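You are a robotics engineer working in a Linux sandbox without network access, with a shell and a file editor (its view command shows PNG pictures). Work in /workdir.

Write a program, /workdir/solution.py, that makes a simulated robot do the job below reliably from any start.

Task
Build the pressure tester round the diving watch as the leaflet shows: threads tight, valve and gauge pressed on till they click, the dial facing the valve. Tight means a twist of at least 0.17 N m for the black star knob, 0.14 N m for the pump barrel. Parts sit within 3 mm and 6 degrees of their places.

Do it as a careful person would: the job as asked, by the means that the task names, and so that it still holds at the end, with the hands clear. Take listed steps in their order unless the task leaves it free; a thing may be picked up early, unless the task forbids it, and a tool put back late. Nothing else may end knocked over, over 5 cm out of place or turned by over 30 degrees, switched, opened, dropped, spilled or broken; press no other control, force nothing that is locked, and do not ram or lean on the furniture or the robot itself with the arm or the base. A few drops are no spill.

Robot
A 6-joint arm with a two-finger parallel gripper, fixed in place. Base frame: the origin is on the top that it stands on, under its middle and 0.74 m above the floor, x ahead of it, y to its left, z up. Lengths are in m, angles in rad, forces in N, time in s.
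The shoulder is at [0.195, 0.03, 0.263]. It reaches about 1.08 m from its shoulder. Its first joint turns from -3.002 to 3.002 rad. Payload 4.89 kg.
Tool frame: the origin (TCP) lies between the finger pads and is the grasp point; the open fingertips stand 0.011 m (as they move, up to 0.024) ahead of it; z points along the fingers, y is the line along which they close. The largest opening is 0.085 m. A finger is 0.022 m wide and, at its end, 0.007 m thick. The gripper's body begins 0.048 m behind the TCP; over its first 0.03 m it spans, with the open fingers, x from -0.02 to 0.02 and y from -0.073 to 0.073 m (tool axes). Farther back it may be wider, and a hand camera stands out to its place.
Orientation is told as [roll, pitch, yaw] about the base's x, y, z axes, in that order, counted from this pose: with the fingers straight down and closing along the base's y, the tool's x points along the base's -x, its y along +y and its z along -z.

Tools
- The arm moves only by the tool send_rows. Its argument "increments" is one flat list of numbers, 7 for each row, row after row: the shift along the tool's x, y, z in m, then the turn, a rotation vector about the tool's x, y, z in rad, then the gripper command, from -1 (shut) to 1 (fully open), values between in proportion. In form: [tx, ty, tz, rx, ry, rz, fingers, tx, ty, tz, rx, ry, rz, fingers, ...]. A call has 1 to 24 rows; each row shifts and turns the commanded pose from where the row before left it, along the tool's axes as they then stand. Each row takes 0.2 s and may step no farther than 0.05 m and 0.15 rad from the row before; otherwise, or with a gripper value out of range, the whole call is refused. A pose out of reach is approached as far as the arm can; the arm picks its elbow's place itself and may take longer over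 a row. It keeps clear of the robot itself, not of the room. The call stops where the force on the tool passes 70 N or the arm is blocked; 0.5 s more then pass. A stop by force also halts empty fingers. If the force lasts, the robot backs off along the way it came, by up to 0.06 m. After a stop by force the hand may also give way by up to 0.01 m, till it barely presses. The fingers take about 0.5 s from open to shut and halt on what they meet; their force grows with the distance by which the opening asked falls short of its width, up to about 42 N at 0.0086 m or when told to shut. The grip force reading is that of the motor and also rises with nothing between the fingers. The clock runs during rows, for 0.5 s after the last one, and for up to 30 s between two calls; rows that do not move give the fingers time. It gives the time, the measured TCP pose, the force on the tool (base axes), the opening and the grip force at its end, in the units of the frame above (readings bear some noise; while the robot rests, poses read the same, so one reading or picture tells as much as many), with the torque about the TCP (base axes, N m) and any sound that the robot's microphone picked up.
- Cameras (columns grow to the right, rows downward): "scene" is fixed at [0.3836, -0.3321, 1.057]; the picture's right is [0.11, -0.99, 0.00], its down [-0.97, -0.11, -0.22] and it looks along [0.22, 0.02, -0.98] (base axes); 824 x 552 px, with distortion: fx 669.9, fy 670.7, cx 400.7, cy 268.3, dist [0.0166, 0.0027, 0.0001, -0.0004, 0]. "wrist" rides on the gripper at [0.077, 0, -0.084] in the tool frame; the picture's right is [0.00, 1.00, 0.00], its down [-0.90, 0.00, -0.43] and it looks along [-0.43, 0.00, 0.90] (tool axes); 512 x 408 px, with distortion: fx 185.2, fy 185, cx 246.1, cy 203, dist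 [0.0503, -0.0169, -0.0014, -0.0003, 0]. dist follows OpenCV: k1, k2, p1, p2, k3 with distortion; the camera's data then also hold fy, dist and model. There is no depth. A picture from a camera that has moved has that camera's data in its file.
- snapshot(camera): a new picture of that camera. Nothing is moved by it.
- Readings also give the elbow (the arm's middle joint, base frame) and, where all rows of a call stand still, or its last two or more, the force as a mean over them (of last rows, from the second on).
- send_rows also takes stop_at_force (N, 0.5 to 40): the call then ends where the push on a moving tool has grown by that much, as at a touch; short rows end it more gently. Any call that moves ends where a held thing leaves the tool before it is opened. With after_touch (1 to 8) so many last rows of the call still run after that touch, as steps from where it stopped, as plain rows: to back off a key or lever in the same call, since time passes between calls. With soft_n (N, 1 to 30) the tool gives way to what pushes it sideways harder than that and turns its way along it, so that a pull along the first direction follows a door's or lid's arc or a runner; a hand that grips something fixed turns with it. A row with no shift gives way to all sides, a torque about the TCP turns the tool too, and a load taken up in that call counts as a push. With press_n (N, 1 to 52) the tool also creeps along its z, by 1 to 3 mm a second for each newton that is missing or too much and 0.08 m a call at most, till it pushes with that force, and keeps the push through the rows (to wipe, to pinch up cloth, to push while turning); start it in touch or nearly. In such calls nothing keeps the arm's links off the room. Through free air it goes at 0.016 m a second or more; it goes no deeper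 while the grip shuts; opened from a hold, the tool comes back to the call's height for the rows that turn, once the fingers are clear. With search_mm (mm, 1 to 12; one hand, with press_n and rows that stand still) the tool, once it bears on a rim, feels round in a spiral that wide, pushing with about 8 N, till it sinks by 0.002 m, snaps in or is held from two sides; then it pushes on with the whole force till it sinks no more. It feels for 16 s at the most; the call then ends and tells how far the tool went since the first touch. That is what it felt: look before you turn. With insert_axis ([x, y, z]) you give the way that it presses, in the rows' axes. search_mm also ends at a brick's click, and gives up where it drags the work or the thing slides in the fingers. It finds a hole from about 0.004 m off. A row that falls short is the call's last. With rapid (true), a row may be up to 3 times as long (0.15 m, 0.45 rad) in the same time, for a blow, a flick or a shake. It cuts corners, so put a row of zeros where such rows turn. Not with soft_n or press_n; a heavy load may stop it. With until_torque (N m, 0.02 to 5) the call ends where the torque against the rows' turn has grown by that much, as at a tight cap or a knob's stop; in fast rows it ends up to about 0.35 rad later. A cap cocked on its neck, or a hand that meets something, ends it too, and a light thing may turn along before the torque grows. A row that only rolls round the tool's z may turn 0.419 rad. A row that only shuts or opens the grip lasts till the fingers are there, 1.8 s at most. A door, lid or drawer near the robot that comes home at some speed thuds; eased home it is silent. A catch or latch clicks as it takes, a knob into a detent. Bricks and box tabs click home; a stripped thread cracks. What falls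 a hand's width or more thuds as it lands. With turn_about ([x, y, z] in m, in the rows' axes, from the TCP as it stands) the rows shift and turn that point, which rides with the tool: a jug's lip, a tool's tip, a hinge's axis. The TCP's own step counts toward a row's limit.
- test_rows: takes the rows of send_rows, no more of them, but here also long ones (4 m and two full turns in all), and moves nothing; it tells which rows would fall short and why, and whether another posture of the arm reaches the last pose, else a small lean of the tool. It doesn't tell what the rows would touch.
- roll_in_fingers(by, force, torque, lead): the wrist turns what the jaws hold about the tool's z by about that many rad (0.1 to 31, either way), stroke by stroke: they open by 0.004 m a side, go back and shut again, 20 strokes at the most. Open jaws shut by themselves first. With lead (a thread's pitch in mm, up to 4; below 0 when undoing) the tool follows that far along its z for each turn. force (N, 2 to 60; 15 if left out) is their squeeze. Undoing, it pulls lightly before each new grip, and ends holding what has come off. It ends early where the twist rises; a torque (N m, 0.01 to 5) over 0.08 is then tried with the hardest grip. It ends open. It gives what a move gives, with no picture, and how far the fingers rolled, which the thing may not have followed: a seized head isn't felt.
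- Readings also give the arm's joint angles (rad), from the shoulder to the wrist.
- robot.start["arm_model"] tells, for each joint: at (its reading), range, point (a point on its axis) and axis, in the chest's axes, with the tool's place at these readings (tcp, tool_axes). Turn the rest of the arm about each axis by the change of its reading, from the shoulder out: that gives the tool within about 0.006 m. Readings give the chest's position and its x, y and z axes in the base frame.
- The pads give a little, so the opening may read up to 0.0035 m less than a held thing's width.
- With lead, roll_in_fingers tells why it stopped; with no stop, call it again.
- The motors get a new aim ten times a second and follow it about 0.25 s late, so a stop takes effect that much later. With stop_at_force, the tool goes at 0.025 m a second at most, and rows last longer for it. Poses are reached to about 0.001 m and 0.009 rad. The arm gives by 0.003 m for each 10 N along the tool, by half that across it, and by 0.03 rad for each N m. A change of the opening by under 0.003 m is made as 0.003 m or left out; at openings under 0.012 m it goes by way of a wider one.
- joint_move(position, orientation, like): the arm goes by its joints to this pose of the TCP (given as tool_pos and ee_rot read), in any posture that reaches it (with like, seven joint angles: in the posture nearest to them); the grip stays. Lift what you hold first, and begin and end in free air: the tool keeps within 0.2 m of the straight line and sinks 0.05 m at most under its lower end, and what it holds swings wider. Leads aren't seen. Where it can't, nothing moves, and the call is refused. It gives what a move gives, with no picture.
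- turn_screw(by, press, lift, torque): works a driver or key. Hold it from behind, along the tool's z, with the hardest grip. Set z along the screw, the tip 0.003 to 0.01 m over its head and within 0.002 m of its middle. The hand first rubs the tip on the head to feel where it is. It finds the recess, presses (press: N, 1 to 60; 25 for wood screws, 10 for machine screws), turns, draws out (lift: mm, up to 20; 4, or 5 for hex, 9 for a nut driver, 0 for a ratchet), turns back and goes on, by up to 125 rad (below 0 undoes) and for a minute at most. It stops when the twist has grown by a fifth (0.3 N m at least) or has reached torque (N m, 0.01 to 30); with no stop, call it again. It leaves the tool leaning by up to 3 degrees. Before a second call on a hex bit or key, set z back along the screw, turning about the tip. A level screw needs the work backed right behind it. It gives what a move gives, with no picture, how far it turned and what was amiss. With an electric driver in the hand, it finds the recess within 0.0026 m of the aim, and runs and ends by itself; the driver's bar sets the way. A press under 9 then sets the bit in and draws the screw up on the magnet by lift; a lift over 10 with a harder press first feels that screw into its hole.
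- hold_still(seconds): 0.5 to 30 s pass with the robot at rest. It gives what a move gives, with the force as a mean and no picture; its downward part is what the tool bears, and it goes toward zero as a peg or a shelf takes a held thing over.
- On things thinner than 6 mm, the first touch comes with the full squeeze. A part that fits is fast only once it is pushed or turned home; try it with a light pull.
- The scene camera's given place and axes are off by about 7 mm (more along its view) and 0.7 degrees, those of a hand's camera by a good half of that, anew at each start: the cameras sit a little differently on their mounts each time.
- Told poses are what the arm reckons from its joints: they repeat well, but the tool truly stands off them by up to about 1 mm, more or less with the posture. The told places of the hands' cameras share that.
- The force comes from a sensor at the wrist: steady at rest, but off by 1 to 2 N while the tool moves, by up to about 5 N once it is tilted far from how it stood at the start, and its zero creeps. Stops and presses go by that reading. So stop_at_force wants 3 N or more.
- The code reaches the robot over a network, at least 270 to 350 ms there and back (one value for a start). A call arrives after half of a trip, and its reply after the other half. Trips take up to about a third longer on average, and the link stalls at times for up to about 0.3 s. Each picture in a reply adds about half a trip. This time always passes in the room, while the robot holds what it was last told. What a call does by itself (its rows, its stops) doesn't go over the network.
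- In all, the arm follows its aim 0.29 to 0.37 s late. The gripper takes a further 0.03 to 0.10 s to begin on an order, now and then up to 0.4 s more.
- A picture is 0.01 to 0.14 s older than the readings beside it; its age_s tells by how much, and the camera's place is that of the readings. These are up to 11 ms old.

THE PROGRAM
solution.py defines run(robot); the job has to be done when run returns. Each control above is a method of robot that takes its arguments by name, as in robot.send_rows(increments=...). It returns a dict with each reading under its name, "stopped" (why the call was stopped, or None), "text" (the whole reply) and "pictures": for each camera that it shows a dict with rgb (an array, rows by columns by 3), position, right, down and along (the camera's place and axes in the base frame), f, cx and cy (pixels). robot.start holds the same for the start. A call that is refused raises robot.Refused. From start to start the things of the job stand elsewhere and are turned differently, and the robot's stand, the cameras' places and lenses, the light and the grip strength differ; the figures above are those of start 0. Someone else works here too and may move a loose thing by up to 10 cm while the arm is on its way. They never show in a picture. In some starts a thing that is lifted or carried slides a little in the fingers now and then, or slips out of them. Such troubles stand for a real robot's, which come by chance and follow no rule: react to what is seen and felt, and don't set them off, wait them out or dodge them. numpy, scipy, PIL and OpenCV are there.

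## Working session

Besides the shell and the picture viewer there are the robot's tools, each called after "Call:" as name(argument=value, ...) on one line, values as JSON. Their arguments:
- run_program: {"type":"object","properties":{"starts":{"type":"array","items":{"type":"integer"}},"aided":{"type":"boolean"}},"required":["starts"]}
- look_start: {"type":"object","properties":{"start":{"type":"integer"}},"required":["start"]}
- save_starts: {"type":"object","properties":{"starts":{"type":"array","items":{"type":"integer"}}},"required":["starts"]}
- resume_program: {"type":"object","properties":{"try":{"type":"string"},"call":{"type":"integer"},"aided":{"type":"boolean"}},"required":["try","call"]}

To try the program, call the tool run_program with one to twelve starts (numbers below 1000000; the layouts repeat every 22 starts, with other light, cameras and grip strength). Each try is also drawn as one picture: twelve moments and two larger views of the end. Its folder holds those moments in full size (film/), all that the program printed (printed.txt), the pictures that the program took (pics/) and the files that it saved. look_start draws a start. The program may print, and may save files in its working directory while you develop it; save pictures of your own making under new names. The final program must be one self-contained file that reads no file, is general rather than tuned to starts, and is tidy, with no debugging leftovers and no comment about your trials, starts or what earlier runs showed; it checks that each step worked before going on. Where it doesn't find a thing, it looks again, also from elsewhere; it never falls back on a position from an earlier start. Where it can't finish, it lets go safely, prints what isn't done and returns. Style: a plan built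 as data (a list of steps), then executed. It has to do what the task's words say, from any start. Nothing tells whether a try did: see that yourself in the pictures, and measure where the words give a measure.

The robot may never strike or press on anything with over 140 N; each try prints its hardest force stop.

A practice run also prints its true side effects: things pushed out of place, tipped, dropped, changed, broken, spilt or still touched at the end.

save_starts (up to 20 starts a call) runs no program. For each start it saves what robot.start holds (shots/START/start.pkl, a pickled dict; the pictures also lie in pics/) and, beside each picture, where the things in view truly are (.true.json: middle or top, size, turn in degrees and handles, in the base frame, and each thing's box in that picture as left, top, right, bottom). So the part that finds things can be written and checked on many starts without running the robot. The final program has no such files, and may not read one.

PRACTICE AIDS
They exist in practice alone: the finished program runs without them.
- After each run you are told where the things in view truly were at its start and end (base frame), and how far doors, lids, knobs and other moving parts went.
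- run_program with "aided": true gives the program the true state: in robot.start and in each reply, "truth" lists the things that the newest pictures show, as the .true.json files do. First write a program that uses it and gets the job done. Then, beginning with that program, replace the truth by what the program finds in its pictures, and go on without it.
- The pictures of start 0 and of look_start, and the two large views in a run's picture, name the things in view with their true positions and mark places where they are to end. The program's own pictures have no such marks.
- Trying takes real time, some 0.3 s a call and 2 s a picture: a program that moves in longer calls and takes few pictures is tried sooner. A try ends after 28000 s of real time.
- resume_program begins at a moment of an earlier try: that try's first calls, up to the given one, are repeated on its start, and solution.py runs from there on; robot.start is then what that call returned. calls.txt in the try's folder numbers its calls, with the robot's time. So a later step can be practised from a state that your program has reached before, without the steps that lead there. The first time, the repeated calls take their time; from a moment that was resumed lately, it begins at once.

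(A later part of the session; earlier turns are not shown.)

View /workdir/v/a.png

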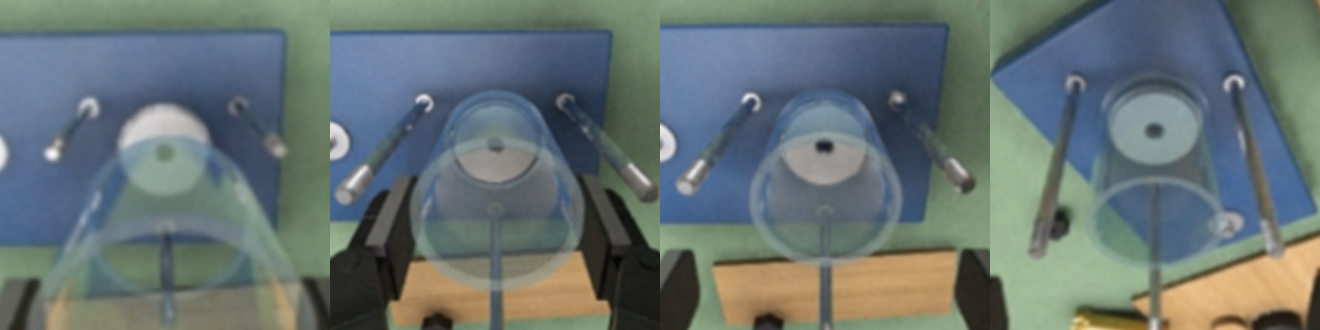

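```bash
cd /workdir && wc -l src/*.py && cat src/00_head.py src/10_solid.py
```

```text
   113 src/00_head.py
   206 src/10_solid.py
   140 src/20_robot.py
   199 src/25_arm.py
    85 src/30_parts.py
   248 src/40_view.py
   144 src/45_search.py
   158 src/50_grips.py
   314 src/55_bench.py
   166 src/60_handling.py
   102 src/65_screwing.py
   251 src/70_job.py
  2126 total
"""Builds the pressure tester round the diving watch, in the leaflet's order.

Every thing is modelled as a union of tubes and boxes. The same models serve to find the things in
the pictures, to choose grips and to keep the hand clear. Lengths are in m, but the tables of shapes
are in mm. Poses are 4 x 4 matrices in the robot's base frame.
"""
import heapq
import itertools
from dataclasses import dataclass, field
from functools import cached_property, lru_cache

import cv2
import numpy as np
from scipy import ndimage
from scipy.linalg import block_diag
from scipy.spatial.transform import Rotation

MM = 0.001
DEG = np.pi / 180
X, Y, Z = np.eye(3)


class Trouble(Exception):
    """Something did not go as planned; the step may be tried again."""


class Lost(Trouble):
    """The held part has left the fingers."""


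class Moved(Trouble):
    """The tester is not where it was."""


class NoWay(Trouble):
    """The arm cannot get to a pose."""


# ---------------------------------------------------------------- poses

def frame(rotation=np.eye(3), position=(0, 0, 0)):
    rotation, position = np.asarray(rotation, float), np.asarray(position, float)
    pose = np.zeros(np.broadcast_shapes(rotation.shape[:-2], position.shape[:-1]) + (4, 4))
    pose[..., :3, :3], pose[..., :3, 3], pose[..., 3, 3] = rotation, position, 1
    return pose


def shift(position):
    return frame(position=position)


def turn(axis, angle):
    vector = np.asarray(angle, float)[..., None] * np.asarray(axis, float)
    return frame(Rotation.from_rotvec(vector.reshape(-1, 3)).as_matrix().reshape(vector.shape + (3,)))


def inverse(pose):
    rotation = np.swapaxes(pose[..., :3, :3], -1, -2)
    return frame(rotation, -(rotation @ pose[..., :3, 3:])[..., 0])


def apply(pose, points):
    return points @ np.swapaxes(pose[..., :3, :3], -1, -2) + pose[..., None, :3, 3]


def spot(pose, point):
    return pose[..., :3, :3] @ np.asarray(point, float) + pose[..., :3, 3]


def to_step(pose):
    """A pose as six numbers: its shift and its rotation vector."""
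    return np.concatenate([pose[..., :3, 3], Rotation.from_matrix(pose[..., :3, :3]).as_rotvec()], -1)


def from_step(step):
    return frame(Rotation.from_rotvec(step[..., 3:]).as_matrix(), step[..., :3])


def norm(vectors):
    return np.linalg.norm(vectors, axis=-1)


def unit(vectors):
    return vectors / np.maximum(norm(vectors), 1e-12)[..., None]


def angle_between(a, b):
    return np.arccos(np.clip((unit(a) * unit(b)).sum(-1), -1, 1))


def swing(a, b):
    """The least turn that takes direction a to direction b."""
    axis = np.cross(a, b)
    return turn(unit(axis) if norm(axis) > 1e-9 else X, angle_between(a, b))


def heading(pose):
    return np.arctan2(pose[1, 0], pose[0, 0])


def wrap(angle, period=2 * np.pi):
    return (angle + period / 2) % period - period / 2


def round_about(count):
    return np.arange(count) * 2 * np.pi / count


def along(start, end, count):
    """Poses on the straight way from start to end, both included."""
    share = np.linspace(0, 1, count)[:, None]
    turned = Rotation.from_rotvec(share * to_step(inverse(start) @ end)[3:]).as_matrix()
    return frame(start[:3, :3] @ turned, start[:3, 3] + share * (end[:3, 3] - start[:3, 3]))
# ---------------------------------------------------------------- solids

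NOTHING = -1
MAT, WOOD, BLUE, BLACK, METAL, BRASS, RED, ORANGE, GLASS, RIM, DIAL, STEEL, WHITE = COLOURS = range(13)


class Solid:
    """A union of boxes (half sizes) and tubes (outer radius, inner radius, half height)."""

    def __init__(self, poses=np.zeros((0, 4, 4)), sizes=np.zeros((0, 3)), boxes=(), colours=()):
        self.poses, self.sizes = np.asarray(poses, float), np.asarray(sizes, float)
        self.boxes, self.colours = np.asarray(boxes, bool), np.asarray(colours, int)
        self.cache = {}

    def __len__(self):
        return len(self.boxes)

    def __add__(self, other):
        return union([self, other])

    def __getitem__(self, which):
        return Solid(self.poses[which], self.sizes[which], self.boxes[which], self.colours[which])

    def at(self, pose):
        return Solid(pose @ self.poses, self.sizes, self.boxes, self.colours)

    def bounds(self):
        """The lower and upper corners of an upright box round each piece."""
        axes = np.abs(self.poses[:, :3, :3])
        of_box = (axes @ self.sizes[..., None])[..., 0]
        of_tube = axes[..., 2] * self.sizes[:, 2:] + np.sqrt(np.abs(1 - axes[..., 2] ** 2)) * self.sizes[:, :1]
        half = np.where(self.boxes[:, None], of_box, of_tube)
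        return self.poses[:, :3, 3] - half, self.poses[:, :3, 3] + half

    def within(self, low, high):
        lows, highs = self.bounds()
        return self[np.all((lows < high) & (highs > low), 1)]

    def between(self, start, end, radius):
        """The pieces that may come within a radius of the line from start to end."""
        middles, line = self.poses[:, :3, 3] - start, end - start
        off = norm(middles - np.clip(middles @ line / (line @ line), 0, 1)[:, None] * line)
        return self[off < radius + norm(self.sizes)]

    def distance(self, points, cap):
        """The distance of each point from the solid, negative inside it and no more than cap."""
        flat = points.reshape(-1, 3)
        result = np.full(len(flat), float(cap))
        if not len(flat):
            return result.reshape(points.shape[:-1])
        x, y, z = np.ascontiguousarray(flat.T)
        near = self.within(np.array([x.min(), y.min(), z.min()]) - cap, np.array([x.max(), y.max(), z.max()]) + cap)
        lows, highs = near.bounds()
        for pose, size, is_box, low, high in zip(near.poses, near.sizes, near.boxes, lows - cap, highs + cap):
            index = np.flatnonzero((z < high[2]) & (x > low[0]) & (x < high[0]) & (y > low[1]) & (y < high[1]))
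            local = np.abs(pose[:3, :3].T @ (flat[index] - pose[:3, 3]).T)
            if is_box:
                beyond = local - size[:, None]
            else:
                radius = np.hypot(local[0], local[1])
                across = np.maximum(radius - size[0], size[1] - radius) if size[1] else radius - size[0]
                beyond = np.stack([across, local[2] - size[2]])
            gap = np.sqrt((np.maximum(beyond, 0) ** 2).sum(0)) + np.minimum(beyond.max(0), 0)
            result[index] = np.minimum(result[index], gap)
        return result.reshape(points.shape[:-1])

    def cast(self, origin, rays):
        """For rays from an origin: how far each goes till it meets a piece, and which piece that is."""
        origin = np.broadcast_to(origin, rays.shape).reshape(-1, 3).T.astype(np.float32)
        flat = rays.reshape(-1, 3).T.astype(np.float32)
        depth, piece = np.full(flat.shape[1], np.inf, np.float32), np.full(flat.shape[1], NOTHING)
        back = inverse(self.poses).astype(np.float32)
        with np.errstate(all="ignore"):
            for number, (pose, size, is_box) in enumerate(zip(back, self.sizes.astype(np.float32), self.boxes)):
                start, way = pose[:3, :3] @ origin + pose[:3, 3:], pose[:3, :3] @ flat + np.float32(2e-6)
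                slabs = slice(0, 3) if is_box else slice(2, 3)
                middle, half = -start[slabs] / way[slabs], np.abs(size[slabs, None] / way[slabs])
                enter, leave = (middle - half).max(0), (middle + half).min(0)
                if not is_box:
                    square = way[0] ** 2 + way[1] ** 2
                    middle = -(start[0] * way[0] + start[1] * way[1]) / square
                    miss = (start[0] * way[1] - start[1] * way[0]) ** 2 / square
                    half = np.sqrt((size[0] ** 2 - miss) / square)
                    enter, leave = np.maximum(enter, middle - half), np.minimum(leave, middle + half)
                    if size[1]:
                        half = np.sqrt((size[1] ** 2 - miss) / square)
                        enter = np.where(np.abs(enter - middle) < half, middle + half, enter)
                hit = (enter < leave) & (enter > 0) & (enter < depth)
                depth[hit], piece[hit] = enter[hit], number
        return depth.reshape(rays.shape[:-1]), piece.reshape(rays.shape[:-1])

    def colour_of(self, piece):
        return np.append(self.colours, NOTHING)[piece]

    def edges(self, spacing):
        """Points on the pieces' sharp edges, with the edges' directions and the pieces' numbers."""
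        if ("edges", spacing) not in self.cache:
            found = []
            for number, (pose, size, is_box) in enumerate(zip(self.poses, self.sizes, self.boxes)):
                lines = []
                if is_box:
                    for axis, a, b in itertools.product(range(3), (-1, 1), (-1, 1)):
                        share = spread(size[axis], spacing)
                        points = np.roll(np.stack([share, a + 0 * share, b + 0 * share], 1), axis, 1) * size
                        lines.append((points, np.tile(np.eye(3)[axis], (len(share), 1))))
                else:
                    for radius, side in itertools.product(size[:2][size[:2] > 0], (-1, 1)):
                        angle = round_about(max(8, int(2 * np.pi * radius / spacing)))
                        out = np.stack([np.cos(angle), np.sin(angle), 0 * angle], 1)
                        lines.append((out * radius + Z * side * size[2], np.cross(Z, out)))
                found += [(apply(pose, points), way @ pose[:3, :3].T, np.full(len(way), number)) for points, way in lines]
            points, ways, pieces = (np.concatenate(column) for column in zip(*found))
            first = unit(np.cross(ways, (0.36, 0.48, 0.8)))
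            angles = round_about(16)[:, None, None]
            circle = points + 0.2 * MM * (np.cos(angles) * first + np.sin(angles) * np.cross(ways, first))
            filled = np.stack([self[self.colours == colour].distance(circle, MM) < 0 for colour in set(self.colours)])
            share, own_share = filled.any(0).mean(0), filled.mean(1).max(0)
            true = (share < 0.9) & ((np.abs(share - 0.5) > 0.15) | (own_share < 0.35))
            true &= np.isin(np.arange(len(points)), np.unique(np.round(points / MM, 1), axis=0, return_index=True)[1])
            self.cache["edges", spacing] = points[true], ways[true], pieces[true]
        return self.cache["edges", spacing]

    def outline(self, eye, spacing):
        """The sharp edges, and the lines along which the tubes' walls turn away from the eye."""
        found = [self.edges(spacing)]
        for number in np.flatnonzero(~self.boxes):
            pose, size = self.poses[number], self.sizes[number]
            local = pose[:3, :3].T @ (eye - pose[:3, 3])
            if np.hypot(*local[:2]) > 1.2 * size[0] and size[2] > spacing / 2:
                share = spread(size[2], spacing)[:, None]
                for side in (-1, 1):
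                    angle = np.arctan2(local[1], local[0]) + side * np.arccos(size[0] / np.hypot(*local[:2]))
                    points = size[0] * np.array([np.cos(angle), np.sin(angle), 0]) + share * size[2] * Z
                    found.append((apply(pose, points), np.tile(pose[:3, 2], (len(share), 1)), np.full(len(share), number)))
        return [np.concatenate(column) for column in zip(*found)]

    @cached_property
    def middle(self):
        lows, highs = self.bounds()
        return (lows.min(0) + highs.max(0)) / 2

    @cached_property
    def centred(self):
        return self.at(shift(-self.middle))

    @cached_property
    def extent(self):
        """How far the solid reaches from its origin."""
        return norm(np.abs(self.bounds()).max((0, 1)))

    @cached_property
    def spacing(self):
        """A spacing of points that suits the solid's size."""
        lows, highs = self.bounds()
        return max(1.5 * MM, norm(highs.max(0) - lows.min(0)) / 60)

    def skin(self, spacing):
        """Points all over the solid's surface, its corners among them."""
        if ("skin", spacing) not in self.cache:
            found = []
            for pose, size, is_box in zip(self.poses, self.sizes, self.boxes):
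                grids = [np.linspace(-half, half, int(np.ceil(2 * half / spacing)) + 1) for half in size]
                if is_box:
                    points = np.stack(np.meshgrid(*grids), -1).reshape(-1, 3)
                    points = points[np.any(np.abs(points) > size - 1e-9, 1)]
                else:
                    radii = np.linspace(size[1], size[0], int(np.ceil((size[0] - size[1]) / spacing)) + 1)
                    rings = [(r, z) for r in radii for z in grids[2] if r == size[0] or abs(z) > size[2] - 1e-9]
                    points = np.array([(r * np.cos(a), r * np.sin(a), z) for r, z in rings
                                       for a in round_about(max(8, int(2 * np.pi * r / spacing)) if r else 1)])
                found.append(apply(pose, points))
            points = np.concatenate(found)
            self.cache["skin", spacing] = points[self.distance(points, MM) > -0.5 * MM]
        return self.cache["skin", spacing]


def spread(half, spacing):
    count = max(1, int(round(2 * half / spacing)))
    return (np.arange(count) + 0.5) / count * 2 - 1


def union(solids):
    solids = [Solid()] + list(solids)
    return Solid(*[np.concatenate([getattr(s, name) for s in solids]) for name in ("poses", "sizes", "boxes", "colours")])


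def tube(colour, radius, low, high, bore=0.0, x=0.0, y=0.0):
    return Solid([shift(np.array([x, y, (low + high) / 2]) * MM)], [np.array([radius, bore, (high - low) / 2]) * MM],
                 [False], [colour])


def block(colour, xs, ys, zs):
    spans = np.array([xs, ys, zs]) * MM
    return Solid([shift(spans.mean(1))], [np.abs(spans[:, 1] - spans[:, 0]) / 2], [True], [colour])


def bar(colour, start, end, across, width, thickness):
    """A box from start to end; its width lies along the direction across."""
    start, end = np.array(start, float), np.array(end, float)
    way, length = unit(end - start), norm(end - start)
    pose = frame(np.stack([across, np.cross(way, across), way], 1), start * MM)
    return block(colour, (-width / 2, width / 2), (-thickness / 2, thickness / 2), (0, length)).at(pose)


def copies(solid, angles):
    return union(solid.at(turn(Z, angle)) for angle in angles)
```

```bash
cd /workdir && cat src/20_robot.py src/25_arm.py
```

```text
# ---------------------------------------------------------------- the robot's shape

WIDEST = 0.085
SHOULDER = np.array([0.06, 0, 0.263])
UPPER_ARM, FOREARM, SIDESTEP, WRIST, HAND = 0.425, 0.392, 0.134, 0.1, 0.242
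JOINT_LOW = np.array([-2.967, -1.658, 0.035, -1.152, 0.25, -3.054])
JOINT_HIGH = np.array([2.967, 1.955, 2.862, 4.765, 2.89, 3.054])
DOWN = frame(np.diag([-1.0, 1, -1]))
ROBOT_PLATE = block(BLACK, (-130, 150), (-210, 130), (58, 102))
ROBOT_BODY = ROBOT_PLATE + tube(BLACK, 30, 0, 1500, x=-89, y=-171)
ROBOT_COLUMN = tube(BLACK, 84, 60, 310, x=60)
CAMERA_MOUNT = shift((0.07685, 0, -0.0844)) @ turn(Y, -25.5 * DEG) @ turn(Z, 90 * DEG)
CAMERA_HOUSING = (bar(BLACK, (88.5, 0, -114), (77, 0, -90), Y, 38, 28)
                  + bar(BLACK, (36, 0, -126), (74, 0, -108), Y, 20, 14))


def fingertip(opening):
    """How far the fingertips stand ahead of the TCP."""
    return min(np.sqrt(0.05715 ** 2 - (opening / 2 - 0.0049) ** 2) - 0.0320, 0.0246)


@lru_cache(None)
def gripper_shape(opening_mm):
    half, tip = opening_mm / 2, fingertip(opening_mm * MM) / MM
    knee = (0, np.interp(opening_mm, (0, 60, 85), (57, 66, 67.5)), np.interp(opening_mm, (0, 60, 85), (-64, -82, -89)))
    ankle = (0, half + 26, tip - 50)
    finger = union([block(BLACK, (-11, 11), (half, half + 7), (tip - 37.5, tip)),
                    block(BLACK, (-8, 8), (half + 7, half + 14), (tip - 42, tip - 6)),
                    block(BLACK, (-13.5, 13.5), (half + 1, half + 34), (tip - 56, tip - 41)),
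                    bar(BLACK, (0, 12.7, -80), (0, half + 7.5, tip - 43), X, 38, 14),
                    bar(BLACK, ankle, knee, X, 27, 17),
                    bar(BLACK, (0, 30, -84), np.add(knee, (0, 7, 0)), X, 25, 20)])
    return union([copies(finger, (0, np.pi)), block(BLACK, (-15, 15), (-44, 44), (-106, -68)),
                  block(BLACK, (-15, 15), (-28, 28), (-68, -49)), tube(BLACK, 38.5, -200, -106),
                  block(BLACK, (-56, -31), (-17, 17), (-123, -86))])


def gripper(opening):
    return gripper_shape(int(round(np.clip(opening, 0, WIDEST) / MM)))


@lru_cache(None)
def hand_shape_points(opening_mm, fine):
    solid = gripper_shape(opening_mm) + CAMERA_HOUSING
    points = np.concatenate([solid[[0, 1, 6, 7]].skin(3 * MM), solid.skin(6 * MM)]) if fine else solid.skin(24 * MM)
    return points[np.unique(np.round(points / (2 * MM)), axis=0, return_index=True)[1]]


def hand_points(opening, fine=False):
    return hand_shape_points(int(round(np.clip(opening, 0, WIDEST) / MM)), fine)


def links(joints):
    """The tool's poses, and the arm's corners from the shoulder to the wrist, for rows of joint angles."""
    pan, lift, bend, pitch, yaw, roll = np.atleast_2d(joints).T[..., None]
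    out = np.cos(pan) * X + np.sin(pan) * Y
    side = np.cross(Z, out)
    elbow = SHOULDER + UPPER_ARM * (np.sin(lift) * out + np.cos(lift) * Z)
    first = elbow + FOREARM * (np.sin(lift + bend) * out + np.cos(lift + bend) * Z)
    droop = lift + bend - pitch
    ahead = np.cos(droop) * out - np.sin(droop) * Z
    second = first + SIDESTEP * side
    third = second + WRIST * ahead
    z = np.cos(yaw) * side - np.sin(yaw) * np.cross(ahead, side)
    x = -ahead * np.cos(roll) - np.cross(z, ahead) * np.sin(roll)
    corners = (SHOULDER + 0.135 * side, elbow + 0.135 * side, elbow + 0.019 * side, first + 0.019 * side, first, second, third)
    return frame(np.stack([x, np.cross(z, x), z], -1), third + HAND * z), corners


def joints_for(poses):
    """Joint angles for tool poses, in the posture that the arm starts in; NaN where there are none."""
    poses = poses.reshape(-1, 4, 4)
    x, z = poses[:, :3, 0], poses[:, :3, 2]
    wrist = poses[:, :3, 3] - HAND * z - SHOULDER
    with np.errstate(invalid="ignore"):
        pan = np.arctan2(wrist[:, 1], wrist[:, 0]) - np.arcsin(SIDESTEP / np.hypot(wrist[:, 0], wrist[:, 1]))
        out = np.cos(pan)[:, None] * X + np.sin(pan)[:, None] * Y
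        yaw = np.arccos((z * np.cross(Z, out)).sum(1))
        droop = np.arctan2(-(z * out).sum(1), -z[:, 2])
        ahead = np.cos(droop)[:, None] * out - np.sin(droop)[:, None] * Z
        far, high = (wrist * out).sum(1) - WRIST * np.cos(droop), wrist[:, 2] + WRIST * np.sin(droop)
        bend = np.arccos((far ** 2 + high ** 2 - UPPER_ARM ** 2 - FOREARM ** 2) / (2 * UPPER_ARM * FOREARM))
        lift = np.arctan2(far, high) - np.arctan2(FOREARM * np.sin(bend), UPPER_ARM + FOREARM * np.cos(bend))
        pitch = wrap(lift + bend - droop - 1.8) + 1.8
        roll = np.arctan2(-(np.cross(z, ahead) * x).sum(1), -(ahead * x).sum(1))
    return np.stack([pan, lift, bend, pitch, yaw, roll], 1)


ARM_LINKS = ((0, 1, 8, 0.080), (2, 3, 12, 0.070), (4, 5, 4, 0.066), (5, 6, 3, 0.057))
HAND_BALLS = np.array([(0, s * 68, z, 24) for s in (1, -1) for z in (-89, -65, -42)]
                      + [(0, s * 47, z, 15) for s in (1, -1) for z in (-20, 5)]
                      + [(83, 0, -102, 24), (-43, 0, -104, 26)] + [(0, 0, z, 45) for z in (-85, -130, -180, -230)]) * MM


def arm_balls(corners):
    """Balls that cover the arm's links: their middles and their radii."""
    middles = [corners[a] + (corners[b] - corners[a]) * share for a, b, count, _ in ARM_LINKS
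               for share in np.linspace(0, 1, count)]
    return np.stack(middles, 1), np.concatenate([[radius] * count for _, _, count, radius in ARM_LINKS])


def arm_shape(joints):
    """A rough solid round the arm and the hand."""
    poses, corners = links(joints)
    middles, radii = arm_balls(corners)
    balls = zip(np.vstack([middles[0], apply(poses[0], HAND_BALLS[:, :3])]), np.append(radii, HAND_BALLS[:, 3]) / MM)
    return union(tube(BLACK, radius, -0.8 * radius, 0.8 * radius).at(shift(middle)) for middle, radius in balls)


def off_line(points, start, end):
    line, offset = (end - start)[:, None], points - start[:, None]
    return norm(offset - np.clip((offset * line).sum(-1) / (line * line).sum(-1), 0, 1)[..., None] * line)


def arm_room(joints, world, cap=0.03):
    """The least gap that the arm keeps from the robot itself and from the world; -1 beyond its joints' ranges."""
    room = np.full(len(joints), -1.0)
    slack = np.minimum(joints - JOINT_LOW, JOINT_HIGH - joints)
    valid = np.all(slack > 0.03, 1) & (joints[:, 2] > 0.2)
    if valid.any():
        poses, corners = links(joints[valid])
        arm, arm_radii = arm_balls(corners)
        balls = np.concatenate([arm, apply(poses, HAND_BALLS[:, :3])], 1)
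        radii = np.concatenate([arm_radii, HAND_BALLS[:, 3]])
        outer, hand = slice(20, None), slice(len(arm_radii), None)
        gaps = [ROBOT_BODY.distance(balls, 0.12) - radii,
                ROBOT_COLUMN.distance(balls[:, 10:], 0.12) - radii[10:],
                off_line(balls[:, outer], corners[0], corners[1]) - 0.074 - radii[outer],
                off_line(balls[:, hand], corners[2], corners[3]) - 0.052 - radii[hand],
                world.distance(arm[:, 7:], 0.12) - arm_radii[7:] - 0.005]
        room[valid] = np.minimum(np.concatenate(gaps, 1).min(1), cap)
    return room


def room_for(points, poses, world, cap):
    """The least gap between points that ride on the tool and the world, for each of the tool's poses."""
    poses = poses.reshape(-1, 4, 4)
    batch = max(1, 150000 // len(points))
    gaps = [world.distance(apply(poses[i:i + batch], points), cap).min(1) for i in range(0, len(poses), batch)]
    return np.concatenate(gaps) if gaps else np.zeros(0)
# ---------------------------------------------------------------- moving the arm

GIVE = np.array([0.00015, 0.00015, 0.0003])
FAST, CARRY, SLOW = 0.045, 0.03, 0.008
ABOVE_ALL = 0.105
NEUTRAL_JOINTS = np.array([[pan, lift, bend, lift + bend, np.pi / 2, 0] for pan in np.arange(-1.7, 1.7, 0.45)
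                           for lift, bend in ((0.15, 1.7), (0.45, 1.35))])


class Arm:
    """Sends motions and keeps the latest readings."""

    def __init__(self, robot):
        self.robot = robot
        self.asked = WIDEST
        self.rest_force = np.zeros(3)
        self.offset = np.zeros(3)
        self.clicks = 0
        self.carry()
        self.note(robot.start)

    def carry(self, solid=Solid(), in_hand=np.eye(4)):
        """Notes what rides in the fingers."""
        self.held = solid.at(in_hand)
        self.carried = apply(in_hand, solid.skin(8 * MM)) if len(solid) else np.zeros((0, 3))

    def points(self, fine=False):
        return np.concatenate([hand_points(self.opening, fine), self.carried])

    def note(self, reply):
        self.reply = reply
        self.pose = frame(Rotation.from_euler("xyz", reply["ee_rot"]).as_matrix(), reply["tool_pos"] + self.offset) @ DOWN
        self.joints = np.delete(reply["joint angles"], 2)
        self.opening = reply["opening"]
        self.grip_force = reply["gripper_force"]
        self.force = np.array(reply.get("mean force", reply["wrist_force"]))
        self.twist = -self.pose[:3, 2] @ reply["torque"]
        self.clicks += "click" in reply["text"]
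        return reply

    def agree_with(self, tool):
        """Draws the readings toward the tool's place as the hand's camera tells it."""
        change = 0.3 * np.clip(tool[:3, 3] - self.pose[:3, 3], -MM, MM)
        self.offset, self.pose = self.offset + change, shift(change) @ self.pose

    @property
    def load(self):
        """The force on the tool, less what it read when last in free air."""
        return self.force - self.rest_force

    @property
    def aim(self):
        """The commanded pose, which lies beyond the measured one by what the arm gives under load."""
        if norm(self.load) < 3:
            return self.pose
        return self.pose @ shift(-GIVE * (self.pose[:3, :3].T @ self.load))

    def tare(self):
        self.rest_force = self.force

    def rows(self, steps):
        fingers = np.full((len(steps), 1), np.clip(2 * self.asked / WIDEST - 1, -1, 1))
        return np.hstack([steps, fingers]).ravel().tolist()

    def send(self, steps, **options):
        """Runs rows, and says whether a force or twist stopped them."""
        for first in range(0, len(steps), 24):
            try:
                reply = self.note(self.robot.send_rows(increments=self.rows(steps[first:first + 24]), **options))
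            except self.robot.Refused as refusal:
                raise Trouble(f"a move was refused: {refusal}")
            if reply["stopped"] and "left the tool" in reply["stopped"]:
                raise Lost("the part slipped out of the fingers")
            if reply["stopped"]:
                return True
            if any(key.startswith("out of reach") for key in reply):
                raise Trouble("a pose was out of reach")
        return False

    def wait(self, rows=1, **options):
        return self.send(np.zeros((rows, 6)), **options)

    def grip(self, opening, steps=np.zeros((0, 6)), **options):
        """Opens or shuts the fingers, and then runs rows."""
        self.asked = float(np.clip(opening, 0, WIDEST))
        return self.send(np.vstack([np.zeros(6), steps]), **options)

    def open_wide(self, world):
        """Opens the empty fingers fully, first rising as far as that needs."""
        if self.asked < WIDEST and not len(self.held):
            poses = shift(np.outer((0, 0.02, 0.04, 0.07, 0.1, 0.14), Z)) @ self.pose
            self.line(poses[np.argmax(room_for(hand_points(WIDEST), poses, world, 0.015))], CARRY)
            self.grip(WIDEST)

    def steps_to(self, goal, pace):
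        start = self.aim
        size = max(norm(goal[:3, 3] - start[:3, 3]) / pace, norm(to_step(inverse(start) @ goal)[3:]) / min(0.14, 8 * pace))
        poses = along(start, goal, int(size) + 2)
        return to_step(inverse(poses[:-1]) @ poses[1:])

    def line(self, goal, pace=SLOW, **options):
        return self.send(self.steps_to(goal, pace), **options)

    def push(self, force):
        """Pushes straight down with about that force, allowing for the way in which the arm gives."""
        return self.line(self.pose @ shift(GIVE * (self.pose[:3, :3].T @ (-Z * force))), 0.002)

    def settle(self, goal, within=0.25 * MM):
        """Takes out what is left between the measured pose and the goal."""
        for _ in range(3):
            error = to_step(inverse(self.pose) @ goal)
            if norm(error[:3]) < within and norm(error[3:]) < 12 * within:
                return
            self.send(np.vstack([self.steps_to(goal, SLOW), np.zeros(6)]))

    def accepts(self, poses):
        """Whether the robot itself finds this way within reach."""
        poses = np.concatenate([self.pose[None], poses])
        poses = poses[np.unique(np.linspace(0, len(poses) - 1, 25).round().astype(int))]
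        try:
            reply = self.robot.test_rows(increments=self.rows(to_step(inverse(poses[:-1]) @ poses[1:])))
        except self.robot.Refused:
            return False
        return "would fall short" not in reply

    def follow(self, poses, pace):
        """Runs through closely spaced poses, easing in and out."""
        poses = np.concatenate([self.aim[None], poses])
        steps = to_step(inverse(poses[:-1]) @ poses[1:])
        length = np.concatenate([[0], np.cumsum(np.maximum(norm(steps[:, :3]) / pace, norm(steps[:, 3:]) / (3 * pace)) + 1e-6)])
        strides = np.ones(int(length[-1]) + 3)
        strides[[0, -2, -1]] = 0.5, 0.6, 0.2
        marks = np.interp(np.cumsum(strides) / strides.sum() * length[-1], length, np.arange(len(poses)))
        index = np.minimum(marks.astype(int), len(steps) - 1)
        stops = np.concatenate([poses[:1], poses[index] @ from_step(steps[index] * (marks - index)[:, None])])
        if self.send(to_step(inverse(stops[:-1]) @ stops[1:])):
            raise Trouble("the arm met something on its way")


def joint_way(start, end):
    return np.linspace(start, end, int(np.abs((end - start) * (1.6, 1.6, 1.2, 0.8, 0.8, 0.35)).max() / 0.04) + 2)


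def find_way(start, goal, points, world, barred=()):
    """A clear way for the arm and for points that ride on the tool, or None. Between its ends it keeps above all parts."""
    ends = np.stack([start, goal])
    poses = links(ends)[0]
    lifts = [shift(Z * height) @ poses for height in (0.04, 0.09, 0.15, 0.22)]
    backs = [poses @ shift(-Z * depth) for depth in (0.05, 0.12)]
    neutral = np.concatenate([NEUTRAL_JOINTS + np.eye(6)[5] * roll for roll in ends[:, 5]])
    nodes = np.concatenate([joints_for(np.concatenate(lifts + backs)), neutral])
    nodes = np.concatenate([ends, nodes[arm_room(nodes, world) > 0.008]])
    wanted, spare = 0.025, 0.008
    end_room, end_arm_room = room_for(points, poses, world, wanted), arm_room(ends, world, spare)
    end_height = apply(poses, points)[..., 2].min(1)

    def is_clear(a, b):
        way = joint_way(nodes[a], nodes[b])
        tool = links(way)[0]
        off_end = norm(tool[:, None, :3, 3] - poses[:, :3, 3])
        aside = norm(tool[:, None, :2, 3] - poses[:, :2, 3])
        if np.any(apply(tool, points)[..., 2].min(1) < np.minimum(ABOVE_ALL, (end_height + aside).min(1) - 0.04)):
            return False
        if np.any(arm_room(way, world) < np.minimum(spare, (end_arm_room - 0.004 + 0.05 * off_end).min(1))):
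            return False
        need = np.minimum(wanted, (end_room - 0.002 + 0.1 * off_end).min(1))
        return np.all(room_for(points, tool, world, 2 * wanted) >= need)

    cost = norm((nodes[:, None] - nodes) * (1.5, 1.5, 1, 0.5, 0.5, 0.3)) + 0.15
    queue, done = [(0, 0, (0,))], set()
    while queue:
        _, spent, route = heapq.heappop(queue)
        node = route[-1]
        if node in done or route[-2:] in barred or (len(route) > 1 and not is_clear(*route[-2:])):
            continue
        if node == 1:
            return route, np.concatenate([joint_way(nodes[a], nodes[b])[1:] for a, b in zip(route, route[1:])])
        done.add(node)
        for other in set(range(len(nodes))) - done:
            total = spent + cost[node, other]
            heapq.heappush(queue, (total + (other != 1) * cost[other, 1], total, route + (other,)))
    return None


def travel(arm, goal, world):
    """Takes the tool through free air to a pose."""
    target, barred = joints_for(goal)[0], set()
    for _ in range(4):
        way = None if np.isnan(target).any() else find_way(joints_for(arm.pose)[0], target, arm.points(), world, barred)
        if way is None:
            break
        route, joints = way
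        poses = links(joints)[0]
        if arm_room(joints, Solid()).min() > 0.02 or arm.accepts(poses):
            arm.follow(poses, CARRY if len(arm.held) else FAST)
            arm.tare()
            return
        barred.add(route[-2:] if len(barred) % 2 == 0 else route[:2])
    raise NoWay("no clear way for the arm")
```

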